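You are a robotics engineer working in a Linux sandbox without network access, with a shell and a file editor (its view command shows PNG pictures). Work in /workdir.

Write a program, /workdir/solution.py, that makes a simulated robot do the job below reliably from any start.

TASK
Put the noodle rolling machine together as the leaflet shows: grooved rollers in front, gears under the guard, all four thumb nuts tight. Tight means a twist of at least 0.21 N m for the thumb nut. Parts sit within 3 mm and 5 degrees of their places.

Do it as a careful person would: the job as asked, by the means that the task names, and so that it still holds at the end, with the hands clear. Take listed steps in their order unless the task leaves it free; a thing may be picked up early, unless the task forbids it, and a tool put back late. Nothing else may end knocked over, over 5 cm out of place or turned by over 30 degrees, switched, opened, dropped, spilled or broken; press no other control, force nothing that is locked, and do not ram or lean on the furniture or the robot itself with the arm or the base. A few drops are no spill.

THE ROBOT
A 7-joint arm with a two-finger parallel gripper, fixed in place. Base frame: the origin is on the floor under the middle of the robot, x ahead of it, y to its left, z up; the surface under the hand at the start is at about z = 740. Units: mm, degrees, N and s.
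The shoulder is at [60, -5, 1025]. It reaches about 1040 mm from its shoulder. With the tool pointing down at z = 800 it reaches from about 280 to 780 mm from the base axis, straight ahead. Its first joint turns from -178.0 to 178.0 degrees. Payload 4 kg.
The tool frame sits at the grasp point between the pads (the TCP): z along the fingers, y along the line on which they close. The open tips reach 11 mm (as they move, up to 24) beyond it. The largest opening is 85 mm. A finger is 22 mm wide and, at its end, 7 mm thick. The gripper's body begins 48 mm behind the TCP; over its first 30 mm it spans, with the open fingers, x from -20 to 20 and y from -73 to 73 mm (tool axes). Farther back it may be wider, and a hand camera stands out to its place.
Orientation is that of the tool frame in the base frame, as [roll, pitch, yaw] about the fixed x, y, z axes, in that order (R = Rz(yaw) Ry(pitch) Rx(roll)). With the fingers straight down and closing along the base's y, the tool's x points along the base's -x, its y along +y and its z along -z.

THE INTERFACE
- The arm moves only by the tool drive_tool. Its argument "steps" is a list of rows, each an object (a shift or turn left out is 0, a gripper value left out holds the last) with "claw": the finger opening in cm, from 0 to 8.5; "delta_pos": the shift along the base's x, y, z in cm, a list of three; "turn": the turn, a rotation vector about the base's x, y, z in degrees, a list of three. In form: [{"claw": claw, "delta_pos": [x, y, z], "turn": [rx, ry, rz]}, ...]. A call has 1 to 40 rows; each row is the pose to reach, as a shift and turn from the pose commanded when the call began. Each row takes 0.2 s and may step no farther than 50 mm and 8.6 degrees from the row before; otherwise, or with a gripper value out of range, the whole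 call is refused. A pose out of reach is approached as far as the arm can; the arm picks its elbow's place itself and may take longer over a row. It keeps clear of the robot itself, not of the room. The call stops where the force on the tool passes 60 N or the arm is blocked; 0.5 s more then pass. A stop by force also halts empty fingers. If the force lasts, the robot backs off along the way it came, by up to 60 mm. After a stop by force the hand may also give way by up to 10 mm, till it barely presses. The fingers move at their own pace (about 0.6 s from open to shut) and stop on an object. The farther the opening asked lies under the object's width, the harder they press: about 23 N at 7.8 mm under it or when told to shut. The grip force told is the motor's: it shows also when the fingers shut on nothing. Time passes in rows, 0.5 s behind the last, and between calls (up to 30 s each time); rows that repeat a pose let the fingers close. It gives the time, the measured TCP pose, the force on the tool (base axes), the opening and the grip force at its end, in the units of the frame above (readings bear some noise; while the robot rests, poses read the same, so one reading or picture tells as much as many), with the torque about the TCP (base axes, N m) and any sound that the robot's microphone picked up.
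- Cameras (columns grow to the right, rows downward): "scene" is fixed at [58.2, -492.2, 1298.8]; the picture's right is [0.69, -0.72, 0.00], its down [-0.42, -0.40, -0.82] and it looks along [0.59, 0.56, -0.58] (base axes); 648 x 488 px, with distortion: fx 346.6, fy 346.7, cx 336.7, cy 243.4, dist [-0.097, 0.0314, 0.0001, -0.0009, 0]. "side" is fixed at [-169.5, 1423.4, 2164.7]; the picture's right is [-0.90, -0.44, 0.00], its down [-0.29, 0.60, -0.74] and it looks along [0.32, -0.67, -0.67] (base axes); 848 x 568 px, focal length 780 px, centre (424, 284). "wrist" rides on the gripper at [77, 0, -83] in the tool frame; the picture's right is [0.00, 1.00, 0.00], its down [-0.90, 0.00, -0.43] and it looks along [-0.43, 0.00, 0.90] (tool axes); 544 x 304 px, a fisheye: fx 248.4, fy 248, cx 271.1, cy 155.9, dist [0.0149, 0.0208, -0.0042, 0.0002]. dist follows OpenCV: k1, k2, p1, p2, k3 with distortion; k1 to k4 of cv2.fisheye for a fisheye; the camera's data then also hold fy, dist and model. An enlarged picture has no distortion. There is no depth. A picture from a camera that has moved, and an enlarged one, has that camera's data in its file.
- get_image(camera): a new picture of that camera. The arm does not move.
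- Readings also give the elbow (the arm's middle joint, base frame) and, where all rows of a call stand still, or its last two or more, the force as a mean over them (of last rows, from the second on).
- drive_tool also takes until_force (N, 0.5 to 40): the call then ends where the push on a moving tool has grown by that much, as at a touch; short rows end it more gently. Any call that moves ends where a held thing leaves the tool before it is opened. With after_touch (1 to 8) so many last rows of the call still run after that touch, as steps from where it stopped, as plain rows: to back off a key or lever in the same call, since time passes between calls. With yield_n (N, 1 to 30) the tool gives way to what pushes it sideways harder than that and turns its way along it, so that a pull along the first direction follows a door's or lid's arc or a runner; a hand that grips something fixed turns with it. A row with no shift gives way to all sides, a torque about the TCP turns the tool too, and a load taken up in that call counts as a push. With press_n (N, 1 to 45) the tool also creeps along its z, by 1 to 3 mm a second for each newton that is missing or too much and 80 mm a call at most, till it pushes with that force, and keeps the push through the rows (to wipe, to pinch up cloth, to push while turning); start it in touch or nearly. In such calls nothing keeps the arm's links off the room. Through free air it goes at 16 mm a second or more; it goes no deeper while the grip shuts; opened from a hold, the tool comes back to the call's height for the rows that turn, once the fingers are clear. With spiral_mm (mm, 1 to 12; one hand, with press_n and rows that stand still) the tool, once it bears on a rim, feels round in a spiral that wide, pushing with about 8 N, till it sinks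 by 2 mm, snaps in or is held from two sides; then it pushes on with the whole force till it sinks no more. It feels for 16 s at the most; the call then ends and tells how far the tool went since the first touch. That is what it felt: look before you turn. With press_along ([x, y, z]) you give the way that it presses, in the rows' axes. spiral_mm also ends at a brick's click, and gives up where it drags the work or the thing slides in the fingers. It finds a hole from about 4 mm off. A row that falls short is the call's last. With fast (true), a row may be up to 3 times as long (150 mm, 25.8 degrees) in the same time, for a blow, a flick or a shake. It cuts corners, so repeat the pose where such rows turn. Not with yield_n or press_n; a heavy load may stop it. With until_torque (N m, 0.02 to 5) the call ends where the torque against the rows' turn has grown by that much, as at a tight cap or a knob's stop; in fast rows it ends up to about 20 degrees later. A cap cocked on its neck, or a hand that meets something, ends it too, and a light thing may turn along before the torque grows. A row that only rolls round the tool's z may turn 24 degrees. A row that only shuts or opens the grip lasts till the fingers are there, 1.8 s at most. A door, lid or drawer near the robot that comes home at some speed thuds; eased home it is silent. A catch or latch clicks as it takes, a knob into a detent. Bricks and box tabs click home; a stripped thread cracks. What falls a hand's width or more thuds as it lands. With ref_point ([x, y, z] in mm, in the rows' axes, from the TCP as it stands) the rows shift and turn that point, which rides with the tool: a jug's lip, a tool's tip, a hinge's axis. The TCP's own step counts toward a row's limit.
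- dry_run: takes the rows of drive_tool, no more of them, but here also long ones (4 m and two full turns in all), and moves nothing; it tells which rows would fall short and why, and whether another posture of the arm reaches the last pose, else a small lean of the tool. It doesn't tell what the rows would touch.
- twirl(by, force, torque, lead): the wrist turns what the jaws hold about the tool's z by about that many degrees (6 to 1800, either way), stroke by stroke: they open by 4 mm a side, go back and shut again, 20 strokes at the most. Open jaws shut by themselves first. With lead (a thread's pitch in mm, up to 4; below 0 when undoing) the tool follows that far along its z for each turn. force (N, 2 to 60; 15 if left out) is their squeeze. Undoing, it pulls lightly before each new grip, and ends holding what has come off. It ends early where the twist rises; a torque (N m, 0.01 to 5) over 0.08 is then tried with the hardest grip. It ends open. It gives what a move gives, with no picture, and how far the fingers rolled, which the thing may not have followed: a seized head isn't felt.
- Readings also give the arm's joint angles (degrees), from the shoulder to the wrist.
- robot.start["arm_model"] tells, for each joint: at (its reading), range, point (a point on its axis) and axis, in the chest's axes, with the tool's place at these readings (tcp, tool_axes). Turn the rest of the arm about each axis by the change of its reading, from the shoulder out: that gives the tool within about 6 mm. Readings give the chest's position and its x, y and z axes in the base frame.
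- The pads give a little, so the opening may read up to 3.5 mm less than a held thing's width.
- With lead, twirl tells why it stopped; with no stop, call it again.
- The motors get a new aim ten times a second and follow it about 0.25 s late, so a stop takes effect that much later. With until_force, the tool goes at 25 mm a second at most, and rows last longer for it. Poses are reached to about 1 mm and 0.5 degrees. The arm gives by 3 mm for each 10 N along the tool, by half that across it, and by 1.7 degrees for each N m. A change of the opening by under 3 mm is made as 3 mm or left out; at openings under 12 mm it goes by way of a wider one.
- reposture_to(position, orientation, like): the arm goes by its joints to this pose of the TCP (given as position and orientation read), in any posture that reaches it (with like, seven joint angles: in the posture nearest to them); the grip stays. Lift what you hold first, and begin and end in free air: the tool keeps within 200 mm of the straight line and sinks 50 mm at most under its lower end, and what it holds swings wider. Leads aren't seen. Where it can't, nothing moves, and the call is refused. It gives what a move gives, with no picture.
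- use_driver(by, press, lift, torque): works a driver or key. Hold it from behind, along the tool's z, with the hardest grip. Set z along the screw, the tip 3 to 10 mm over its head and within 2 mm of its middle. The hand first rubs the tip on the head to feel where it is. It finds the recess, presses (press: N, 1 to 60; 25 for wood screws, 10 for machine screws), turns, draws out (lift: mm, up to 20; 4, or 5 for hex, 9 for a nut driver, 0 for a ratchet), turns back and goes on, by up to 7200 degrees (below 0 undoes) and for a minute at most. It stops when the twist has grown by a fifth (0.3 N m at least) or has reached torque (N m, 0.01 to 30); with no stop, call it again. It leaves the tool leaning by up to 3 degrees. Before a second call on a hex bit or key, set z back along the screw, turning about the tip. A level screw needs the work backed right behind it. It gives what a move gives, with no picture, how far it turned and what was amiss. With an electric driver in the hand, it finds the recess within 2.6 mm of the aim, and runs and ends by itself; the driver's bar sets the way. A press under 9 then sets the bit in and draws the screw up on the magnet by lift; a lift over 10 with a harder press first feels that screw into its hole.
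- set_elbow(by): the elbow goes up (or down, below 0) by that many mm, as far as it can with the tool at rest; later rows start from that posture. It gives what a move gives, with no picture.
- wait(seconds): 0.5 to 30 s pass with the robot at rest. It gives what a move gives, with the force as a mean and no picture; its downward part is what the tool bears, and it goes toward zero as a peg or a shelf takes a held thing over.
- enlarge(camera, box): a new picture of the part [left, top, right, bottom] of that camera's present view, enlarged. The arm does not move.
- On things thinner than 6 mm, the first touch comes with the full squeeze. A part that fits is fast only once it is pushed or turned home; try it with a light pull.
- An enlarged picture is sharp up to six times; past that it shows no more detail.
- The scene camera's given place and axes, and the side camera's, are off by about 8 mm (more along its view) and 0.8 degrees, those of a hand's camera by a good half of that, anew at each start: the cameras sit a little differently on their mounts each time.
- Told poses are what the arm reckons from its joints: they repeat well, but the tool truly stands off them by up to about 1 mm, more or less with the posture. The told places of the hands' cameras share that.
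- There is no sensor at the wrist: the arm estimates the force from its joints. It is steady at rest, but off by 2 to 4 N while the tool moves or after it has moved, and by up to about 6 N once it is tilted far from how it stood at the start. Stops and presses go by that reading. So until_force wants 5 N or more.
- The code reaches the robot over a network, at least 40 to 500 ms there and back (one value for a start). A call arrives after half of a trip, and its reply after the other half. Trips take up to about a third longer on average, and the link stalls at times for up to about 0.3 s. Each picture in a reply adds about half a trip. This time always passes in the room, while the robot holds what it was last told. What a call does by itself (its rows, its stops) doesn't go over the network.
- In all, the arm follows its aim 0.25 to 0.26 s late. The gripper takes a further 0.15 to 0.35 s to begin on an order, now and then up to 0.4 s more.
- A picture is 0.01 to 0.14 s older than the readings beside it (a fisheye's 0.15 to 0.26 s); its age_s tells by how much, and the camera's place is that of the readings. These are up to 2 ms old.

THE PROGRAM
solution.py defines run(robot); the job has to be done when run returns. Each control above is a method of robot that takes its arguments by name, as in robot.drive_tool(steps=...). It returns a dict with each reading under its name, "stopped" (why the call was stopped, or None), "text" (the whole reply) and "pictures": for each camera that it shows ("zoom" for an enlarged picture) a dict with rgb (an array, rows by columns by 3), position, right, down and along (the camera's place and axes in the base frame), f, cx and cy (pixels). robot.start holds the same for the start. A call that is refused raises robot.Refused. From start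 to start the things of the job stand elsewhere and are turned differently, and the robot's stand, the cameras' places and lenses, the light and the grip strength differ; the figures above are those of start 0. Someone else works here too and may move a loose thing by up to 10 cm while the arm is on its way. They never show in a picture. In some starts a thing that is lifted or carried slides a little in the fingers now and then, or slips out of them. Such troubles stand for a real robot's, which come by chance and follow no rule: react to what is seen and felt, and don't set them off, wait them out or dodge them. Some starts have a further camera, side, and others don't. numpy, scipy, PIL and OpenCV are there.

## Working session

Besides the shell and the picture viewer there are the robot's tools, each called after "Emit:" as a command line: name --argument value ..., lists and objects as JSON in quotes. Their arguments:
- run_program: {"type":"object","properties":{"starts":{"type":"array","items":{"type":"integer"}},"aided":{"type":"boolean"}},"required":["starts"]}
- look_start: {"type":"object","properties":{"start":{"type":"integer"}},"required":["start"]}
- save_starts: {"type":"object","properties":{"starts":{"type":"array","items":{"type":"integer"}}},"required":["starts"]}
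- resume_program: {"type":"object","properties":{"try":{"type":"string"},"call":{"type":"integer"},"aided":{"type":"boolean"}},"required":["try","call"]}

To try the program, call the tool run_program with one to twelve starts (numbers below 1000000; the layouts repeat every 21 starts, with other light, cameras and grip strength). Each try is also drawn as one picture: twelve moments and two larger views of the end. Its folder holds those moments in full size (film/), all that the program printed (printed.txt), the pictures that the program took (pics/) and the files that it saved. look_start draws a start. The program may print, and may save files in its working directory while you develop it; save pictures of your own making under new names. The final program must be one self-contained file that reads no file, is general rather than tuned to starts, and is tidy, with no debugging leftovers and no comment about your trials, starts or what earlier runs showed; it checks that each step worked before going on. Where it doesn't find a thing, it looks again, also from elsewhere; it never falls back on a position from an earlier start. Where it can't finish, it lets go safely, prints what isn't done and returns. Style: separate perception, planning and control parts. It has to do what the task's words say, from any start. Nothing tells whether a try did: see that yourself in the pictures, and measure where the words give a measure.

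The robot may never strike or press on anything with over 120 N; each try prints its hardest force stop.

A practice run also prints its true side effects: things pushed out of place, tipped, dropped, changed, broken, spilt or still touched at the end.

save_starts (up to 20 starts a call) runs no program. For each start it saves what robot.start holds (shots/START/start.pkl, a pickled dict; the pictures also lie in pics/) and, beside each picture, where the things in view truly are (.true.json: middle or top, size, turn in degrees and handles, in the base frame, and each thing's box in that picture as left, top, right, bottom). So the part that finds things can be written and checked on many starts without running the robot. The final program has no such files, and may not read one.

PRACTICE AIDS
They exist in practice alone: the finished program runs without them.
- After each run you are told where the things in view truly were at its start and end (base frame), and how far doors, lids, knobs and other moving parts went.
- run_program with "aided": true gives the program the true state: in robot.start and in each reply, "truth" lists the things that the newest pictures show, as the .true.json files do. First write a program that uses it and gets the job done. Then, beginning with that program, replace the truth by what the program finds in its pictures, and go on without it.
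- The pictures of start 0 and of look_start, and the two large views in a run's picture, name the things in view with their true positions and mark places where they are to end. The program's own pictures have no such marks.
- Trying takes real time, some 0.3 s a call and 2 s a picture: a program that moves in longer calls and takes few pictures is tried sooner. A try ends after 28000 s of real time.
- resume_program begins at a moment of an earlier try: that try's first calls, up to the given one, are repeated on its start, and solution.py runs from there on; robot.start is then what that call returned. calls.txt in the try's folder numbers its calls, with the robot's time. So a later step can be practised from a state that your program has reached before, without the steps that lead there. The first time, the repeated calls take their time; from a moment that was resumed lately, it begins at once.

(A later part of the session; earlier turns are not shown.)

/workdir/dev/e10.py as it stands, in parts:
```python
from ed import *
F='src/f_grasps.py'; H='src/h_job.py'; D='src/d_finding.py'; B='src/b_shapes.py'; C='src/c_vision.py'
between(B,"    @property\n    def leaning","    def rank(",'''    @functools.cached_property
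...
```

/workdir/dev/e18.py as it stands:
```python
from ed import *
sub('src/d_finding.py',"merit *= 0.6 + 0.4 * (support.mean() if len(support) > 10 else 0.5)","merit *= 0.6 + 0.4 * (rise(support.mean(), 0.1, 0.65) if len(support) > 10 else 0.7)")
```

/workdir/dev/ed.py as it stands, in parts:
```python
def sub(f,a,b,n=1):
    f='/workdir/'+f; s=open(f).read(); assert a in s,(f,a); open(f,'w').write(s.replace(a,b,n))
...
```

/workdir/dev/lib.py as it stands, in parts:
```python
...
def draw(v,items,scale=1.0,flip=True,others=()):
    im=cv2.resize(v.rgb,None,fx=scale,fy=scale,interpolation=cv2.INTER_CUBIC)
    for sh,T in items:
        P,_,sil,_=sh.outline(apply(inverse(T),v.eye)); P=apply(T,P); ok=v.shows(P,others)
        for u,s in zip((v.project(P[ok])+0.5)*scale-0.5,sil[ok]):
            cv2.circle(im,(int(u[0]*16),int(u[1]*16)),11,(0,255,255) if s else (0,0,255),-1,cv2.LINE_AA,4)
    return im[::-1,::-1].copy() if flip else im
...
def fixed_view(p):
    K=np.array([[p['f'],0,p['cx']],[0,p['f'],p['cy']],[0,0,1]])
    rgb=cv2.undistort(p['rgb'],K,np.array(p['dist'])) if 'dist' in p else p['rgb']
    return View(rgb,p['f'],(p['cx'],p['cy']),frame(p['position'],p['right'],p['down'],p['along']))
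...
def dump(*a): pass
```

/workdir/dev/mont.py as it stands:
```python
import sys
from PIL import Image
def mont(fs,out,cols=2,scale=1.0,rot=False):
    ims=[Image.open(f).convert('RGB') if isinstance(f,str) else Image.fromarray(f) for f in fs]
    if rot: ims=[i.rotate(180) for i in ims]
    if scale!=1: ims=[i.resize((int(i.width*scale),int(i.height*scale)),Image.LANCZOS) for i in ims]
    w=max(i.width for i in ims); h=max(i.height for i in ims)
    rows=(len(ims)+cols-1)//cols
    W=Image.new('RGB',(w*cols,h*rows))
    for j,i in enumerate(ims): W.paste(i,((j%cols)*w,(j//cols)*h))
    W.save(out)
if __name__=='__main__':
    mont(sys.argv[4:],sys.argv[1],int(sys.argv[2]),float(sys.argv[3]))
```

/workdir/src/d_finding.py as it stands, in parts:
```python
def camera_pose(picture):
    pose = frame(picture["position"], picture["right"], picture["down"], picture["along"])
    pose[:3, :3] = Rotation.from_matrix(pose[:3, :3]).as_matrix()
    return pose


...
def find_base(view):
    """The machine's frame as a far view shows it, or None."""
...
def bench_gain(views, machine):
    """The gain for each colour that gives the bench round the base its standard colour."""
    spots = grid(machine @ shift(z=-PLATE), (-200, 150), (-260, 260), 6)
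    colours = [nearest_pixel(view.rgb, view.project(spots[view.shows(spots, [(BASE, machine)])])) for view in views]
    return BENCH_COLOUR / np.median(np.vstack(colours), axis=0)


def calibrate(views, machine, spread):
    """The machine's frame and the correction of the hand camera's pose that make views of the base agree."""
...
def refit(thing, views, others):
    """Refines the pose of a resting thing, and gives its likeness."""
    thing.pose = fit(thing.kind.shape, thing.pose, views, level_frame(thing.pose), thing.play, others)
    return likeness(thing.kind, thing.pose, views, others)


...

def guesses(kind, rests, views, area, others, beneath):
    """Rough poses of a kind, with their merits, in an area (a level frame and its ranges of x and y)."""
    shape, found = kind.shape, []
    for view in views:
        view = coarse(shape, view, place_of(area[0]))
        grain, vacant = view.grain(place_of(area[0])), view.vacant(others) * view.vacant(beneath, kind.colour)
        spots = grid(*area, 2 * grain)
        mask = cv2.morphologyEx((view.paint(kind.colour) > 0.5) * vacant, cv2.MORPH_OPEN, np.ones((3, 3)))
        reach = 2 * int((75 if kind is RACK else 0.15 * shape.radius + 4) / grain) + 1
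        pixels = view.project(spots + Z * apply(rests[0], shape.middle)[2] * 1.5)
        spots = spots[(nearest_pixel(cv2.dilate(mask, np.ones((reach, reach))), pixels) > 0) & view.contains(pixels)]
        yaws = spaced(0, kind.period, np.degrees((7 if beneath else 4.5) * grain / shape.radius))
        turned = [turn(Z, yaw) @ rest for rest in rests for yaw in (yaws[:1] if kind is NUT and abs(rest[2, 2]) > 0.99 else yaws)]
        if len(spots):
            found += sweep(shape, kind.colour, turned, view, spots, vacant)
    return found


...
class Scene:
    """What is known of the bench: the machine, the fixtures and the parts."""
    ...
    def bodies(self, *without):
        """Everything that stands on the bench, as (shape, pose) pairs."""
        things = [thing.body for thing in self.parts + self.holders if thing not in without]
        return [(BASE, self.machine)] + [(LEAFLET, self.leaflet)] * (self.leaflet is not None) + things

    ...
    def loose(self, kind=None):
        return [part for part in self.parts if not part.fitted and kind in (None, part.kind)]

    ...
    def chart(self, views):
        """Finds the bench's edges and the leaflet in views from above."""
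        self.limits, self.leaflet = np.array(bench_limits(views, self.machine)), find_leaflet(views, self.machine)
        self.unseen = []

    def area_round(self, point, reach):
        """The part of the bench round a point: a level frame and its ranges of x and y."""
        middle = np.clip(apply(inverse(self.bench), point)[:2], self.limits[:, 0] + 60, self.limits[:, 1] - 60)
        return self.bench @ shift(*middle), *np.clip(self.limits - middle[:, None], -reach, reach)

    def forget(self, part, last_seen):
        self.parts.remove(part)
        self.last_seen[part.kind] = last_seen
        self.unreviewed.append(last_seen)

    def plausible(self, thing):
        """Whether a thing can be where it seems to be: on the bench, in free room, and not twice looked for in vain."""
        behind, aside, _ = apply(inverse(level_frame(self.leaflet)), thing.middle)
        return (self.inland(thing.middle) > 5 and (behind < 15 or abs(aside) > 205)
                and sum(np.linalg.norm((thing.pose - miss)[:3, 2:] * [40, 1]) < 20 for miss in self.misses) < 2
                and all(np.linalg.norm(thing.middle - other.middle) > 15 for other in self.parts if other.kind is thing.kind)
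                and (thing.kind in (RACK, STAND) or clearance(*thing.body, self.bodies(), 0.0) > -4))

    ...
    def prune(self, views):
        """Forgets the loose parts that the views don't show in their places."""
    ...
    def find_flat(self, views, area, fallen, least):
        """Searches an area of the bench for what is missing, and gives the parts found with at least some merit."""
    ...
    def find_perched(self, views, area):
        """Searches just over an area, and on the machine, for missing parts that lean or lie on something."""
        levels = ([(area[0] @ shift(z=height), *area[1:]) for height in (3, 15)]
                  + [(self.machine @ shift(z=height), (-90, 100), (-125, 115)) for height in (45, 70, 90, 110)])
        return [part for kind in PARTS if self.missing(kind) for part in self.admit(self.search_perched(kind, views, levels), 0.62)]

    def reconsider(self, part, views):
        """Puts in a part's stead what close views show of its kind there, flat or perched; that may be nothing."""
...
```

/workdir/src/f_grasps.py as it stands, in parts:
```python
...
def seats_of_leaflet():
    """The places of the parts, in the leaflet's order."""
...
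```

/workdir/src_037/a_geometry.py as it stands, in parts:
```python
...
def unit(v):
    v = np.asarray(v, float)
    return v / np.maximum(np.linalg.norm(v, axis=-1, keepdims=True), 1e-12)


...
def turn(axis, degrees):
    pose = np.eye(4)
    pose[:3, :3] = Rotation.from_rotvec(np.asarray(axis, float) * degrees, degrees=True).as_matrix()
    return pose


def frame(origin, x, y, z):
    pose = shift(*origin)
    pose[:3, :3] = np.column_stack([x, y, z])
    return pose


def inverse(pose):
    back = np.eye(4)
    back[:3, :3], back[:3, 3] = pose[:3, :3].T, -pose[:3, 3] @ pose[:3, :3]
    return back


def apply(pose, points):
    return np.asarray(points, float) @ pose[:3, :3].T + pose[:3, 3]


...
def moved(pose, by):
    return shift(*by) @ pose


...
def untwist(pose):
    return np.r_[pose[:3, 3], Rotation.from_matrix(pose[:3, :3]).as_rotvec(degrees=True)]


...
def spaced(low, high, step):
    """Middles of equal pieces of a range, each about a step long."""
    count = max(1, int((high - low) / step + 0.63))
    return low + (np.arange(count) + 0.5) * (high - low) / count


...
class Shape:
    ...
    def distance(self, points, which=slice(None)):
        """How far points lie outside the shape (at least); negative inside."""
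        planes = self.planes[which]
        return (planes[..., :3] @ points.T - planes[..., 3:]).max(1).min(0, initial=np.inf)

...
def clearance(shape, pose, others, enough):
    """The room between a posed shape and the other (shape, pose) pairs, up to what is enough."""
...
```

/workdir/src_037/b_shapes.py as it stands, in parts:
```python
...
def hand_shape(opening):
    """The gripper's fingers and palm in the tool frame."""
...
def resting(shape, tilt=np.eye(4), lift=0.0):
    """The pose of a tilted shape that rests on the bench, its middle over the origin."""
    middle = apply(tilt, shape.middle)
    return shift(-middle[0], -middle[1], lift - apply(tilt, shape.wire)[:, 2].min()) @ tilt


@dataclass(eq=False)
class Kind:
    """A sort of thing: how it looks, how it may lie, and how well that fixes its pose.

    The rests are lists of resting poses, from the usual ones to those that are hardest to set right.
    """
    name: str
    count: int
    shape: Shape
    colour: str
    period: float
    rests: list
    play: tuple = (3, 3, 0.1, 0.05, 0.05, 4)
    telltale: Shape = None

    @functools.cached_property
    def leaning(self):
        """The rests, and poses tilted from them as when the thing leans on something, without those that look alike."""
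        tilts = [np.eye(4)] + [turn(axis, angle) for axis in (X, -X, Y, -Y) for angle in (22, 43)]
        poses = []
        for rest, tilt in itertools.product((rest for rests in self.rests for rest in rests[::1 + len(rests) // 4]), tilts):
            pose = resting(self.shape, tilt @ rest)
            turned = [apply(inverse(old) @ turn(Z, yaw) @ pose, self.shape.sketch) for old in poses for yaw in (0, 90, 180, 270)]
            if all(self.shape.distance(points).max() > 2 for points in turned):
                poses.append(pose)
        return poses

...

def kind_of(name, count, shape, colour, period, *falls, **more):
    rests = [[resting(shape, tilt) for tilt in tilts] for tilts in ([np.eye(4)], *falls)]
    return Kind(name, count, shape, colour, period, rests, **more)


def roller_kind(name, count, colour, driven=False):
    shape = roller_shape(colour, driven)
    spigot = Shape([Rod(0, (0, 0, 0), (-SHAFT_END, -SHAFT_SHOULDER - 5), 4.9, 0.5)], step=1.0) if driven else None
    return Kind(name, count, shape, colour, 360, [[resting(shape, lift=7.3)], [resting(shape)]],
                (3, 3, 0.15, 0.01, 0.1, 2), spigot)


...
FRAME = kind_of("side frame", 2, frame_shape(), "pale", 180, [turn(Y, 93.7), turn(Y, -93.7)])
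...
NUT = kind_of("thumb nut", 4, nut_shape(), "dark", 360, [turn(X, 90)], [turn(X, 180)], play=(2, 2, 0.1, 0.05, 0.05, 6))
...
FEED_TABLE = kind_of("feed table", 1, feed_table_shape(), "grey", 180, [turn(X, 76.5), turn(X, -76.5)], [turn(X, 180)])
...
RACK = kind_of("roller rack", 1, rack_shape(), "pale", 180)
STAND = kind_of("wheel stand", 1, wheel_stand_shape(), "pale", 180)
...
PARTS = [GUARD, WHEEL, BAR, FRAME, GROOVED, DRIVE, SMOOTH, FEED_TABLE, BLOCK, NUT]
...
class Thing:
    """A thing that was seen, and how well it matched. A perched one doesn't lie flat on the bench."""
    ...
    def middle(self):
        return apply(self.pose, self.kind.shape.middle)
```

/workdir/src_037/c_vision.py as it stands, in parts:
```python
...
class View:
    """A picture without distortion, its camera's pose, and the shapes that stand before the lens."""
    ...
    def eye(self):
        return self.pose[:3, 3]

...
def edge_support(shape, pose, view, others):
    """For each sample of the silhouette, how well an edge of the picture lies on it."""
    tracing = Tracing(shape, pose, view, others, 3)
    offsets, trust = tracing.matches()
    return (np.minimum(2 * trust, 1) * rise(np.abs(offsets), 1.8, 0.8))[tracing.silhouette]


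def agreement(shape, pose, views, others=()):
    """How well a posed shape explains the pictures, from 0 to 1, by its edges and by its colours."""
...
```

View /tmp/m.png

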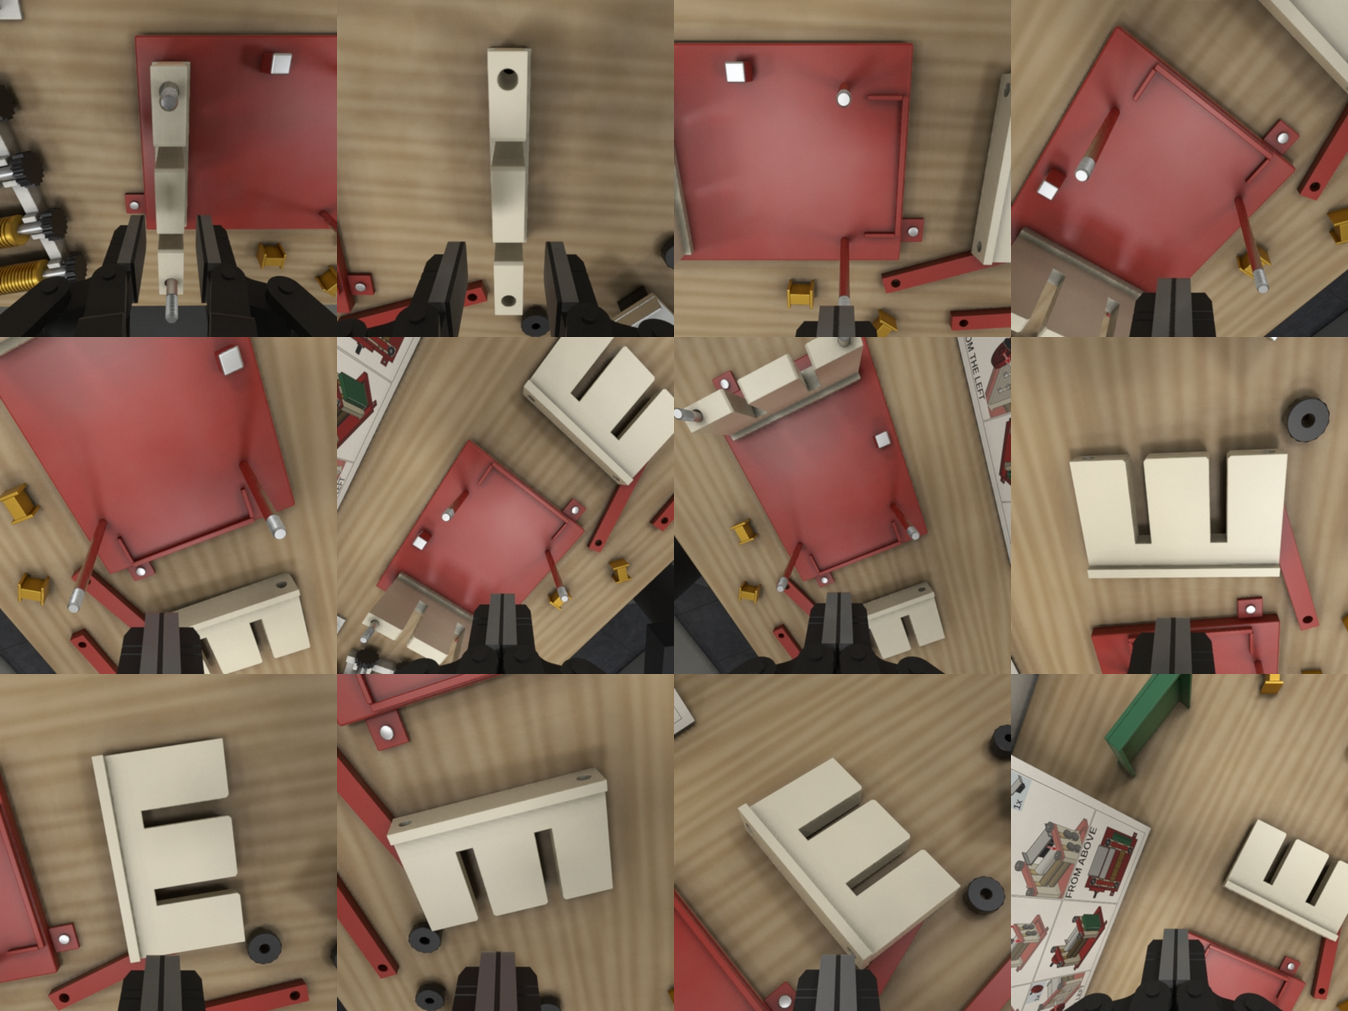

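```bash
cd /workdir; cat dev/t_all.py dev/lib.py dev/show2.py | head -150; cat src/a_geometry.py | sed -n 1,263p
```

```text
from t_15 import *
def chain(sc,seats,seat,part):
    out=''
    for k in range(6):
        t0=time.time(); m=plan_move(sc,seat,seats)
        if m is None: return out+' NONE!!'
        out+=f' [{"" if m.part is part else m.part.kind.name+" "}w{m.grasp.width:.0f} sk{m.grasp.skew:.0f} {lean_of(m.grasp.on(m.part.pose)):.0f}/{lean_of(m.goal@m.grasp.tool):.0f} {time.time()-t0:.0f}s]'
        if m.seat: return out
        m.part.pose=settled(m.part.kind,m.goal,sc.bench); m.part.perched=False
    return out+' LOOP!!'
if __name__=='__main__':
  rng=np.random.default_rng(int(sys.argv[2]))
  for kind in PARTS:
    if kind.name.split()[-1] not in sys.argv[3:] and sys.argv[3:]: continue
    for rank,rests in enumerate(kind.rests):
      for rest in rests[::1+len(rests)//4]:
        if rank==0 and kind is not WHEEL: continue
        sc=scene_of(int(sys.argv[1])); seats=seats_of_leaflet(); k=max(i for i,s in enumerate(seats) if s.kind is kind)
        for s in seats[:k]:
            p=sc.loose(s.kind)[0]; p.pose=sc.machine@s.pose; p.fitted=True; s.part=p
        part=sc.loose(kind)[0]
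        for _ in range(200):
            xy=rng.uniform((-190,-330),(120,300)); part.pose=sc.bench@shift(*xy)@turn(Z,rng.uniform(0,360))@rest
            if clearance(*part.body,sc.obstacles(part),8)>=8 and sc.inland(part.middle)>kind.shape.radius*0.5: break
        print(kind.name,rank,xy.round(),chain(sc,seats,seats[k],part),flush=True)
import glob,pickle,sys,time,json,os
import numpy as np
sys.path.insert(0,'/workdir/dev')
for f in sorted(glob.glob('/workdir/src/[a-y]_*.py')): exec(compile(open(f).read(),f,'exec'))
from mont import mont
np.set_printoptions(precision=2,suppress=True,linewidth=160)
def draw(v,items,scale=1.0,flip=True,others=()):
    im=cv2.resize(v.rgb,None,fx=scale,fy=scale,interpolation=cv2.INTER_CUBIC)
    for sh,T in items:
        P,_,sil,_=sh.outline(apply(inverse(T),v.eye)); P=apply(T,P); ok=v.shows(P,others)
        for u,s in zip((v.project(P[ok])+0.5)*scale-0.5,sil[ok]):
            cv2.circle(im,(int(u[0]*16),int(u[1]*16)),11,(0,255,255) if s else (0,0,255),-1,cv2.LINE_AA,4)
    return im[::-1,::-1].copy() if flip else im
def truth(i):
    T={}
    for f in glob.glob(f'/workdir/shots/{i}/pics/*.true.json'):
        for k in json.load(open(f))['things']: T[(k['name'],tuple(k['centre']))]=k
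    return list(T.values())
def fixed_view(p):
    K=np.array([[p['f'],0,p['cx']],[0,p['f'],p['cy']],[0,0,1]])
    rgb=cv2.undistort(p['rgb'],K,np.array(p['dist'])) if 'dist' in p else p['rgb']
    return View(rgb,p['f'],(p['cx'],p['cy']),frame(p['position'],p['right'],p['down'],p['along']))
def ortho(v,T,xr,yr,z,s=1.0):
    A,B=np.meshgrid(np.arange(yr[1],yr[0],-1/s),np.arange(xr[1],xr[0],-1/s))
    m=v.project(apply(T,np.stack([B,A,np.full_like(A,z)],-1))).astype(np.float32)
    return cv2.remap(v.rgb,m,None,cv2.INTER_LINEAR)
def load_survey(path):
    d=pickle.load(open(path,'rb'))
    d['views']=[View(rgb,f,c,pose,[(hand_shape(85),tool)],d['gain']) for rgb,f,c,pose,tool in d['views']]
    return d
SH={'side frame':frame_shape(),'clamp bar':bar_shape(),'bearing block':block_shape(),'thumb nut':nut_shape(),'grooved roller':roller_shape('brass'),'smooth roller':roller_shape('grey'),'drive roller':roller_shape('grey',True),'gear guard':guard_shape(),'feed table':feed_table_shape(),'hand wheel':wheel_shape()}
def truth_poses(i):
    out=[]
    for k in truth(i):
        sh=SH[k['name']]; out.append((k['name'],shift(*k['centre'])@turn(Z,k['yaw'])@shift(*-sh.middle)))
    return out
def surveys():
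    out={}
    for f in sorted(glob.glob('/workdir/runs/*/survey.pkl')): out[int(f.split('start')[1].split('/')[0])]=f
    return out
BYNAME={k.name:k.shape for k in PARTS+[RACK,STAND]}; BYNAME.update(base=BASE,leaflet=LEAFLET)
def load_dump(f):
    d=pickle.load(open(f,'rb')); v=View(cv2.imdecode(d['png'],1),d['f'],d['c'],d['pose'],[(hand_shape(round(d['opening'])),d['tool'])],d['gain'])
    return v,[(BYNAME[n],p) for n,p in d['bodies']],[(BYNAME[n],p) for n,p in d['others']]
def note(*a): pass
def dump(*a): pass
from lib import *
# show2.py cols scale raw? run:pattern...
ims=[]
for a in sys.argv[4:]:
    r,pat=a.split(':'); run=glob.glob(f'/workdir/runs/{r}')[0]
    for f in sorted(glob.glob(f'{run}/d/{pat}*.pkl')):
        v,B,O=load_dump(f)
        for bodies in {'0':[B],'1':[[]],'2':[[],B]}[sys.argv[3]]:
            im=np.ascontiguousarray(draw(v,bodies,float(sys.argv[2]),others=O)); cv2.putText(im,r[-7:]+' '+os.path.basename(f)[:-4],(4,14),0,0.45,(255,255,0),1); ims.append(im)
mont(ims,'/workdir/pics/a.png',int(sys.argv[1]))
"""Assembles the noodle rolling machine as its leaflet shows.

The file has five parts: geometry, the shapes of the things, perception, planning and control.
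Lengths are in mm, angles in degrees, poses are 4 x 4 matrices in the robot's base frame.
"""
import contextlib
import dataclasses
import functools
import itertools
import math
from dataclasses import dataclass

import cv2
import numpy as np
from scipy.optimize import least_squares
from scipy.spatial.transform import Rotation

# ======================================================================================
# Geometry
# ======================================================================================

X, Y, Z = np.eye(3)


def unit(v):
    v = np.asarray(v, float)
    return v / np.maximum(np.linalg.norm(v, axis=-1, keepdims=True), 1e-12)


def shift(x=0.0, y=0.0, z=0.0):
    pose = np.eye(4)
    pose[:3, 3] = x, y, z
    return pose


def turn(axis, degrees):
    pose = np.eye(4)
    pose[:3, :3] = Rotation.from_rotvec(np.asarray(axis, float) * degrees, degrees=True).as_matrix()
    return pose


def frame(origin, x, y, z):
    pose = shift(*origin)
    pose[:3, :3] = np.column_stack([x, y, z])
    return pose


def inverse(pose):
    back = np.eye(4)
    back[:3, :3], back[:3, 3] = pose[:3, :3].T, -pose[:3, 3] @ pose[:3, :3]
    return back


def apply(pose, points):
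    return np.asarray(points, float) @ pose[:3, :3].T + pose[:3, 3]


def place_of(pose):
    return pose[:3, 3].copy()


def moved(pose, by):
    return shift(*by) @ pose


def twist(six):
    """The pose for a shift (mm) and a rotation vector (degrees)."""
    return shift(*six[:3]) @ turn(six[3:], 1.0)


def untwist(pose):
    return np.r_[pose[:3, 3], Rotation.from_matrix(pose[:3, :3]).as_rotvec(degrees=True)]


def gap(a, b):
    """Distance and angle between two poses."""
    six = untwist(inverse(a) @ b)
    return np.linalg.norm(six[:3]), np.linalg.norm(six[3:])


def bearing(v):
    return np.degrees(np.arctan2(v[1], v[0]))


def heading(degrees):
    return turn(Z, degrees)[:3, 0]


def wrap(degrees):
    return (degrees + 180.0) % 360.0 - 180.0


def angle_between(a, b):
    return np.degrees(np.arccos(np.clip(unit(a) @ unit(b), -1.0, 1.0)))


def spaced(low, high, step):
    """Middles of equal pieces of a range, each about a step long."""
    count = max(1, int((high - low) / step + 0.63))
    return low + (np.arange(count) + 0.5) * (high - low) / count


def spanning(low, high, step):
    """Values from one end of a range to the other, a step apart at most."""
    return np.linspace(low, high, int(np.ceil(abs(high - low) / step)) + 1)


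def edge_rows(points, tangent, first, second, rounding, side=0.0):
    """Edge samples: core point, tangent, both face normals, rounding, and side for a rod's flank."""
    columns = [np.broadcast_to(c, points.shape) for c in (points, tangent, first, second)]
    return np.hstack(columns + [np.tile([rounding, side], (len(points), 1))])


class Box:
    """A block between the given ranges, with rounded edges."""

    def __init__(self, x, y, z, rounding=0.0, colour=None, drawn=True):
        limits = np.sort(np.array([x, y, z], float), axis=1)
        self.middle, self.half = limits.mean(1), (limits[:, 1] - limits[:, 0]) / 2
        self.rounding, self.colour, self.drawn = rounding, colour, drawn
        normals = np.vstack([np.eye(3), -np.eye(3)])
        self.planes = np.column_stack([normals, normals @ self.middle + np.tile(self.half, 2)])

    def edges(self, step):
        rows, axes, core = [], np.eye(3), self.half - self.rounding
        for k, s, t in itertools.product(range(3), (-1, 1), (-1, 1)):
            i, j = (k + 1) % 3, (k + 2) % 3
            run = spaced(-core[k], core[k], step)[:, None] * axes[k]
            points = self.middle + run + s * core[i] * axes[i] + t * core[j] * axes[j]
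            rows.append(edge_rows(points, axes[k], s * axes[i], t * axes[j], self.rounding))
        return np.vstack(rows)

    def skin(self, step):
        rows = []
        for k, s in itertools.product(range(3), (-1, 1)):
            runs = [[s * h] if i == k else spaced(-h, h, step) for i, h in enumerate(self.half)]
            points = self.middle + np.array(list(itertools.product(*runs)))
            rows.append(np.hstack([points, np.tile(s * np.eye(3)[k], (len(points), 1))]))
        return np.vstack(rows)

    def wire(self, step):
        runs = ([spanning(-h, h, step) if i == k else (-h, h) for i, h in enumerate(self.half)] for k in range(3))
        return self.middle + np.unique([point for run in runs for point in itertools.product(*run)], axis=0)


class Rod:
    """A cylinder along axis 0, 1 or 2 through a point, over a range of that axis."""

    def __init__(self, axis, through, span, radius, rounding=0.0, colour=None, drawn=True):
        self.axis, self.u, self.v = np.roll(np.eye(3), -axis, axis=0)
        self.foot = np.asarray(through, float) * (1 - self.axis)
        self.span, self.radius, self.rounding = sorted(span), radius, rounding
        self.colour, self.drawn = colour, drawn
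        normals = np.vstack([self.spokes(12), self.axis, -self.axis])
        reach = np.r_[np.full(12, 0.97 * radius), self.span[1], -self.span[0]]
        self.planes = np.column_stack([normals, normals @ self.foot + reach])

    def spokes(self, count):
        angles = np.arange(count)[:, None] * 2 * np.pi / count
        return np.cos(angles) * self.u + np.sin(angles) * self.v

    def rim(self, level, radius, facing, outward, step):
        spokes = self.spokes(max(12, int(2 * np.pi * self.radius / step / 4 + 0.37) * 4))
        points = self.foot + level * self.axis + radius * spokes
        return edge_rows(points, np.cross(self.axis, spokes), facing * self.axis, outward * spokes, self.rounding)

    def edges(self, step):
        r, (low, high) = self.rounding, self.span
        core = self.foot + spaced(low + r, high - r, step)[:, None] * self.axis
        flanks = [edge_rows(core, self.axis, 0, 0, self.radius, side) for side in (-1, 1)]
        return np.vstack(flanks + [self.rim(low + r, self.radius - r, -1, 1, step),
                                   self.rim(high - r, self.radius - r, 1, 1, step)])

    def skin(self, step):
        spokes = self.spokes(max(8, int(2 * np.pi * self.radius / step)))
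        rows = [np.hstack([self.foot + level * self.axis + self.radius * spokes, spokes])
                for level in spaced(*self.span, step)]
        for (level, facing), radius in itertools.product(zip(self.span, (-1, 1)), spaced(0, self.radius, step)):
            spokes = self.spokes(max(3, int(2 * np.pi * radius / step)))
            points = self.foot + level * self.axis + radius * spokes
            rows.append(np.hstack([points, np.tile(facing * self.axis, (len(points), 1))]))
        return np.vstack(rows)

    def wire(self, step):
        ring = self.foot + self.radius * self.spokes(max(2, int(np.pi * self.radius / step / 2)) * 4)
        return np.vstack([ring + level * self.axis for level in spanning(*self.span, 1.5 * step)])


def bore(axis, mouth, facing, radius, step=1.5):
    """Edge samples of the mouth of a round hole."""
    return Rod(axis, mouth, (0, 1), radius).rim(mouth[axis], radius, facing, -1, step)


class Shape:
    """A rigid thing made of boxes and rods, with samples of its edges and of its skin."""

    def __init__(self, solids, marks=(), step=3.0, colour=None):
        self.solids, self.colour = solids, colour
        self.planes = np.stack([s.planes[np.arange(14) % len(s.planes)] for s in solids])
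        edges, skin, self.colours = list(marks), [], []
        owners = [-1] * sum(len(rows) for rows in marks)
        for index, solid in enumerate(solids):
            others = np.arange(len(solids)) != index
            rows = solid.skin(2 * step)
            rows = rows[self.distance(rows[:, :3], others) > 0.05]
            skin.append(rows)
            self.colours += [solid.colour or colour] * len(rows)
            if solid.drawn:
                rows = solid.edges(step)
                corner = rows[:, :3] + rows[:, 12:13] * (rows[:, 6:9] + rows[:, 9:12])
                edges.append(rows[(self.distance(corner, others) > 0.3) | (rows[:, 13] != 0)])
                owners += [index] * len(edges[-1])
        self.owners = np.array(owners)
        self.edges = np.vstack(edges) if edges else np.zeros((0, 14))
        self.skin, self.colours = np.vstack(skin), np.array(self.colours)
        self.wire, self.sketch = (np.vstack([solid.wire(k * step) for solid in solids]) for k in (2, 8))
        self.low, self.high = self.wire.min(0), self.wire.max(0)
        self.middle, self.radius = (self.low + self.high) / 2, np.linalg.norm(self.high - self.low) / 2

    def distance(self, points, which=slice(None)):
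        """How far points lie outside the shape (at least); negative inside."""
        planes = self.planes[which]
        return (planes[..., :3] @ points.T - planes[..., 3:]).max(1).min(0, initial=np.inf)

    def nearest(self, points, enough):
        """The least distance of the points, up to what is enough."""
        near = ((points > self.low - enough) & (points < self.high + enough)).all(1)
        return self.distance(points[near]).min(initial=enough)

    def hides(self, eye, points, margin, owners=-1):
        """Which points the shape, grown by a margin, hides from the eye; a point's own solid doesn't count."""
        normals, reach = self.planes[..., :3], self.planes[..., 3:] + margin
        inside = reach - normals @ points.T
        rate = normals @ (eye - points).T
        cut = inside / np.where(np.abs(rate) < 1e-9, 1e-9, rate)
        enter = np.where(rate <= -1e-9, cut, 0.0).max(1, initial=0.0)
        leave = np.where(rate > -1e-9, cut, 1.0).min(1, initial=1.0)
        return ((enter < leave) & (np.arange(len(self.planes))[:, None] != owners)).any(0)

    def outline(self, eye):
        """Edge points that the eye sees, their tangents, which are silhouettes, and their rows."""
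        core, tangent, first, second = (self.edges[:, k:k + 3] for k in (0, 3, 6, 9))
        rounding, side = self.edges[:, 12], self.edges[:, 13]
        sight = eye - core
        sees_first, sees_second = (sight * first).sum(1) > rounding, (sight * second).sum(1) > rounding
        across, outward = unit(np.cross(tangent, sight)), unit(first + second)
        across *= np.where(side != 0, side, np.sign((across * outward).sum(1)))[:, None]
        crease = sees_first & sees_second
        points = core + rounding[:, None] * np.where(crease[:, None], outward, across)
        rows = np.flatnonzero(sees_first | sees_second | (side != 0))
        rows = rows[~self.hides(eye, points[rows] + 0.3 * unit(sight[rows]), -0.1, self.owners[rows])]
        return points[rows], tangent[rows], ~crease[rows], rows


def clearance(shape, pose, others, enough):
    """The room between a posed shape and the other (shape, pose) pairs, up to what is enough."""
    for other, there in others:
        between = inverse(there) @ pose
        middle = apply(between, shape.middle)
        if np.linalg.norm(middle - np.clip(middle, other.low, other.high)) < shape.radius + enough:
            enough = other.nearest(apply(between, shape.wire), enough)
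            enough = shape.nearest(apply(inverse(between), other.wire), enough)
    return enough
```

```bash
cd /workdir/dev; cat > offl.py <<'E'
from lib import *
from PIL import Image
def note(*a): print(*a)
class Run:
    def __init__(s,R):
        s.R='/workdir/runs/'+R; s.nums=sorted(int(os.path.basename(f).split('_')[0]) for f in glob.glob(s.R+'/pics/*_zoom.png'))
        s.corr=np.eye(4); s.gain=1.0
        s.mount=frame((77,0,-83),(0,1,0),unit((-0.9,0,-0.43)),unit((-0.43,0,0.9)))
    def pic(s,name):
        p=json.load(open(f'{s.R}/pics/{name}.json')); p['rgb']=np.array(Image.open(f'{s.R}/pics/{name}.png').convert('RGB')); return p
    def view(s,n,opening=85):
        p=s.pic('%03d_zoom'%n); cam=camera_pose(p)
        return View(p['rgb'],p['f'],(p['cx'],p['cy']),cam@s.corr,[(hand_shape(opening),cam@inverse(s.mount))],s.gain)
    def scene(s):
        f=s.R+'/offl.pkl'
        if not os.path.exists(f):
            m=find_base(fixed_view(s.pic('000_scene')))
            views=[s.view(n) for n in s.nums[:8]]; s.gain=bench_gain(views,m)
            for v in views: v.gain=s.gain
            for spread in (10,4):
                m,c=calibrate(views,m,spread); s.corr=s.corr@c
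                for v in views: v.pose=v.pose@c
            sc=Scene(m); views=[s.view(n) for n in s.nums[8:16]]; sc.chart(views); sc.find_flat(views,(sc.bench,*sc.limits),False,0.45)
            pickle.dump((s.corr,s.gain,m,sc.limits,sc.leaflet,[(p.kind.name,p.pose) for p in sc.parts],[(p.kind.name,p.pose) for p in sc.holders]),open(f,'wb'))
        s.corr,s.gain,m,lim,leaf,parts,holders=pickle.load(open(f,'rb')); K={k.name:k for k in PARTS+[RACK,STAND]}
        sc=Scene(m); sc.limits,sc.leaflet,sc.unseen=lim,leaf,[]; sc.parts=[Thing(K[n],p) for n,p in parts]; sc.holders=[Thing(K[n],p) for n,p in holders]
        return sc
E
cat > t_38.py <<'E'
from offl import *
r=Run('040_start38'); sc=r.scene(); seats=seats_of_leaflet()
fr=sc.loose(FRAME); fr[0].pose=sc.machine@seats[0].pose; fr[0].fitted=True; seats[0].part=fr[0]; sc.forget(fr[1],fr[1].middle)
sc.loose(FEED_TABLE)[0].pose=moved(turn(Z,90)@FEED_TABLE.rests[0][0],(593,130,740))
if __name__=='__main__':
    print([(p.kind.name,p.middle.round()) for p in sc.parts])
    pl=Scene.plausible
    def plaus(self,t):
        ok=pl(self,t); print('   plaus',ok,'m%.2f'%t.merit,t.middle,t.perched,'clr %.1f'%clearance(*t.body,self.bodies(),0.0)); return ok
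    Scene.plausible=plaus
    views=[r.view(n,0) for n in (121,123)]
    area=sc.area_round(np.array([450,400,800.]),170); sc.prune(views)
    found=sc.find_flat(views,area,True,0.55) or sc.find_perched(views,area)
    print('found',[(p.middle,p.merit,p.perched) for p in found])
    views=[r.view(n,0) for n in (127,129,132,136)]
    for p in found: sc.reconsider(p,views)
    print([(p.middle,p.merit,p.perched) for p in sc.loose(FRAME)])
E
export OMP_NUM_THREADS=1; timeout 550 python t_38.py
```

```text
calib 8 8 [-5.39  6.71  0.84  0.12 -0.14 -0.21  2.51 -1.2  -7.79 -0.41  0.26 -0.03] rms 0.96
calib 8 8 [ 0.    0.01  0.02  0.   -0.    0.01  0.04 -0.05  0.02 -0.01 -0.   -0.01] rms 0.99
[('gear guard', array([765., 418., 786.])), ('hand wheel', array([194., 784., 781.])), ('clamp bar', array([433., 194., 746.])), ('clamp bar', array([424., 300., 746.])), ('side frame', array([297., 551., 801.])), ('grooved roller', array([ 81., 640., 764.])), ('grooved roller', array([ 46., 588., 764.])), ('drive roller', array([137., 751., 764.])), ('smooth roller', array([115., 691., 764.])), ('feed table', array([593., 130., 771.])), ('bearing block', array([624.,  52., 751.])), ('bearing block', array([770., 261., 751.])), ('bearing block', array([318., 294., 751.])), ('bearing block', array([288., 382., 751.])), ('thumb nut', array([505., 203., 747.])), ('thumb nut', array([654., 177., 747.])), ('thumb nut', array([534.,  47., 747.])), ('thumb nut', array([539., 134., 747.]))]
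   plaus True m0.71 [527.02 315.62 758.06] True clr -3.5
found [(array([527.02, 315.62, 758.06]), 0.7096176291241536, True)]
[]
```

```bash
cd /workdir/dev; cat > t_38b.py <<'E'
from t_38 import *
views=[r.view(n,0) for n in (121,123)]
area=sc.area_round(np.array([450,400,800.]),170)
p=sc.find_perched(views,area)[0]; print(p.pose)
views=[r.view(n,0) for n in (127,129,132,136)]
oth=sc.bodies(p)
p0=p.pose.copy()
for k in range(3):
    m=refit(p,views,oth); print(m,p.middle,untwist(inverse(p0)@p.pose),[round(agreement(FRAME.shape,p.pose,[v],oth),2) for v in views],[round(edge_support(FRAME.shape,p.pose,v,oth).mean(),2) for v in views],clearance(*p.body,oth,0.0))
mont([draw(v,[p.body],1.2,False,oth) for v in views],'/tmp/m.png',2)
E
export OMP_NUM_THREADS=1; timeout 550 python t_38b.py
```

```text
[[ -0.16  -0.74  -0.66 558.01]
 [  0.09  -0.68   0.73 281.02]
 [ -0.98   0.06   0.18 749.09]
 [  0.     0.     0.     1.  ]]
0.5305948271828059 [527.85 315.72 757.96] [-0.26 -0.54 -0.18  0.23 -0.52  0.74] [0.43, 0.74, 0.42, 0.56] [np.float64(0.43), np.float64(0.74), np.float64(0.42), np.float64(0.56)] -1.5378383747646467
0.5292819232911241 [527.85 315.72 758.  ] [-0.3  -0.54 -0.18  0.23 -0.51  0.72] [0.43, 0.74, 0.41, 0.56] [np.float64(0.43), np.float64(0.74), np.float64(0.41), np.float64(0.56)] -1.5172740677991285
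0.5281509385062326 [527.85 315.72 758.02] [-0.31 -0.54 -0.17  0.24 -0.53  0.72] [0.43, 0.74, 0.41, 0.56] [np.float64(0.43), np.float64(0.74), np.float64(0.41), np.float64(0.56)] -1.501767456339028
```

View /tmp/m.png

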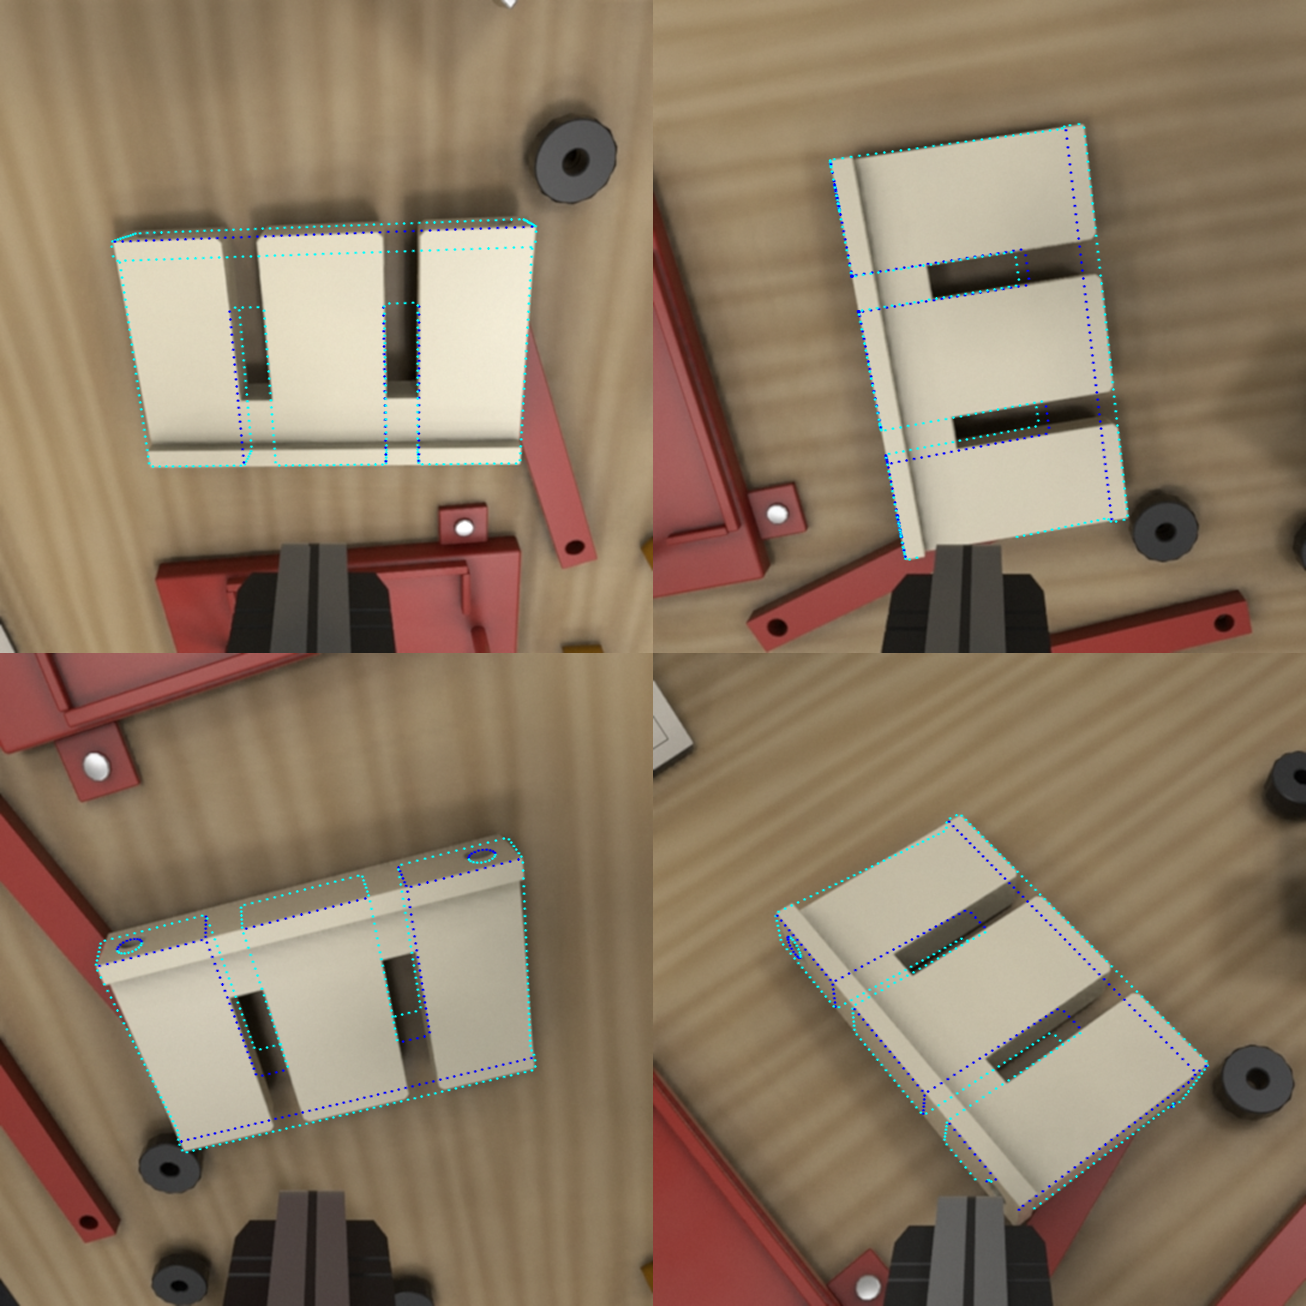

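```bash
cd /workdir/dev; cat ed.py; grep -n "period" ../src/*.py; cat > e19.py <<'E'
from ed import *
sub('b_shapes','    period: float\n','')
sub('b_shapes','def kind_of(name, count, shape, colour, period, *falls, **more):','def kind_of(name, count, shape, colour, *falls, **more):')
sub('b_shapes','return Kind(name, count, shape, colour, period, rests, **more)','return Kind(name, count, shape, colour, rests, **more)')
sub('b_shapes','''Kind(name, count, shape, colour, 360, [[resting(shape, lift=7.3)], [resting(shape)]],
                (3, 3, 0.15, 0.01, 0.1, 2), spigot)''','''Kind(name, count, shape, colour, [[resting(shape, lift=7.3)], [resting(shape)]], (3, 3, 0.15, 0.01, 0.1, 2), spigot)''')
import re
p='/workdir/src/b_shapes.py'; s=open(p).read()
s=re.sub(r'("(?:red|pale|brass|dark|green|grey)"), (?:180|360)([,)])',r'\1\2',s); open(p,'w').write(s)
sub('b_shapes','''@dataclass(eq=False)
class Kind:''','''def looks_alike(shape, a, b):
    return shape.distance(apply(inverse(a) @ b, shape.sketch)).max() <= 2


@dataclass(eq=False)
class Kind:''')
sub('b_shapes','''            turned = [apply(inverse(old) @ turn(Z, yaw) @ pose, self.shape.sketch) for old in poses for yaw in (0, 90, 180, 270)]
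            if all(self.shape.distance(points).max() > 2 for points in turned):
''','''            if not any(looks_alike(self.shape, old, turn(Z, yaw) @ pose) for old in poses for yaw in range(0, 360, 90)):
''')
sub('d_finding','''        yaws = spaced(0, kind.period, np.degrees((7 if beneath else 4.5) * grain / shape.radius))
        turned = [turn(Z, yaw) @ rest for rest in rests for yaw in (yaws[:1] if kind is NUT and abs(rest[2, 2]) > 0.99 else yaws)]
''','''        step = np.degrees((7 if beneath else 4.5) * grain / shape.radius)
        turned = [turn(Z, yaw) @ rest for rest in rests for yaw in telling_yaws(shape, rest, step)]
''')
sub('d_finding','''def guesses(kind,''','''def telling_yaws(shape, rest, step):
    """Turns about the vertical, a step apart, that show a resting shape in all its looks."""
    if looks_alike(shape, rest, turn(Z, 45) @ rest):
        return [0]
    return spaced(0, 180 if looks_alike(shape, rest, turn(Z, 180) @ rest) else 360, step)


def guesses(kind,''')
sub('d_finding','''                and (thing.kind in (RACK, STAND) or clearance(*thing.body, self.bodies(), 0.0) > -4))''','''                and (thing.kind in (RACK, STAND) or clearance(*thing.body, self.bodies(), 0.0) > (-4 if thing.merit < 0.8 else -10)))''')
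E
python e19.py; grep -n "kind_of(\|Kind(" ../src/b_shapes.py; export OMP_NUM_THREADS=1; python - <<'E'
from lib import *
for k in PARTS+[RACK,STAND]:
    print(k.name,[[len(telling_yaws(k.shape,r,10)) for r in rs] for rs in k.rests],[len(telling_yaws(k.shape,r,10)) for r in k.leaning] if k in PARTS else '')
E
time timeout 550 python t_38.py | tail -12
```

```text
def sub(f,a,b,n=1):
    f='/workdir/'+f; s=open(f).read(); assert a in s,(f,a); open(f,'w').write(s.replace(a,b,n))
def between(f,a,b,new):
    f='/workdir/'+f; s=open(f).read(); i=s.index(a); j=s.index(b,i) if b else len(s); open(f,'w').write(s[:i]+new+s[j:])
../src/b_shapes.py:155:    period: float
../src/b_shapes.py:177:def kind_of(name, count, shape, colour, period, *falls, **more):
../src/b_shapes.py:179:    return Kind(name, count, shape, colour, period, rests, **more)
../src/d_finding.py:153:        yaws = spaced(0, kind.period, np.degrees((7 if beneath else 4.5) * grain / shape.radius))
177:def kind_of(name, count, shape, colour, period, *falls, **more):
179:    return Kind(name, count, shape, colour, period, rests, **more)
185:    return Kind(name, count, shape, colour, 360, [[resting(shape, lift=7.3)], [resting(shape)]],
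193:    return Kind("hand wheel", 1, shape, "red", 360, rests, (3, 3, 1.2, 12, 2, 6))
196:FRAME = kind_of("side frame", 2, frame_shape(), "pale", 180, [turn(Y, 93.7), turn(Y, -93.7)])
197:BAR = kind_of("clamp bar", 2, bar_shape(), "red", 180, [turn(Y, 90)])
198:BLOCK = kind_of("bearing block", 4, block_shape(), "brass", 180, [turn(X, 90)], [turn(Y, 90)], play=(2, 2, 0.1, 0.05, 0.05, 6))
199:NUT = kind_of("thumb nut", 4, nut_shape(), "dark", 360, [turn(X, 90)], [turn(X, 180)], play=(2, 2, 0.1, 0.05, 0.05, 6))
200:GUARD = kind_of("gear guard", 1, guard_shape(), "green", 360, [turn(Y, 96.3), turn(X, 90), turn(X, -90)], [turn(Y, -90)])
201:FEED_TABLE = kind_of("feed table", 1, feed_table_shape(), "grey", 180, [turn(X, 76.5), turn(X, -76.5)], [turn(X, 180)])
204:RACK = kind_of("roller rack", 1, rack_shape(), "pale", 180)
205:STAND = kind_of("wheel stand", 1, wheel_stand_shape(), "pale", 180)
[('gear guard', array([765., 418., 786.])), ('hand wheel', array([194., 784., 781.])), ('clamp bar', array([433., 194., 746.])), ('clamp bar', array([424., 300., 746.])), ('side frame', array([297., 551., 801.])), ('grooved roller', array([ 81., 640., 764.])), ('grooved roller', array([ 46., 588., 764.])), ('drive roller', array([137., 751., 764.])), ('smooth roller', array([115., 691., 764.])), ('feed table', array([593., 130., 771.])), ('bearing block', array([624.,  52., 751.])), ('bearing block', array([770., 261., 751.])), ('bearing block', array([318., 294., 751.])), ('bearing block', array([288., 382., 751.])), ('thumb nut', array([505., 203., 747.])), ('thumb nut', array([654., 177., 747.])), ('thumb nut', array([534.,  47., 747.])), ('thumb nut', array([539., 134., 747.]))]
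   plaus True m0.71 [527.02 315.62 758.06] True clr -3.5
found [(array([527.02, 315.62, 758.06]), 0.7096176291241536, True)]
[]Traceback (most recent call last):
  File "/workdir/dev/e19.py", line 2, in <module>
    sub('b_shapes','    period: float\n','')
    ~~~^^^^^^^^^^^^^^^^^^^^^^^^^^^^^^^^^^^^^
  File "/workdir/dev/ed.py", line 2, in sub
    f='/workdir/'+f; s=open(f).read(); assert a in s,(f,a); open(f,'w').write(s.replace(a,b,n))
                       ~~~~^^^
FileNotFoundError: [Errno 2] No such file or directory: '/workdir/b_shapes'
Traceback (most recent call last):
  File "<stdin>", line 3, in <module>
NameError: name 'telling_yaws' is not defined

real	0m22.704s
user	0m22.011s
sys	0m0.506s
```

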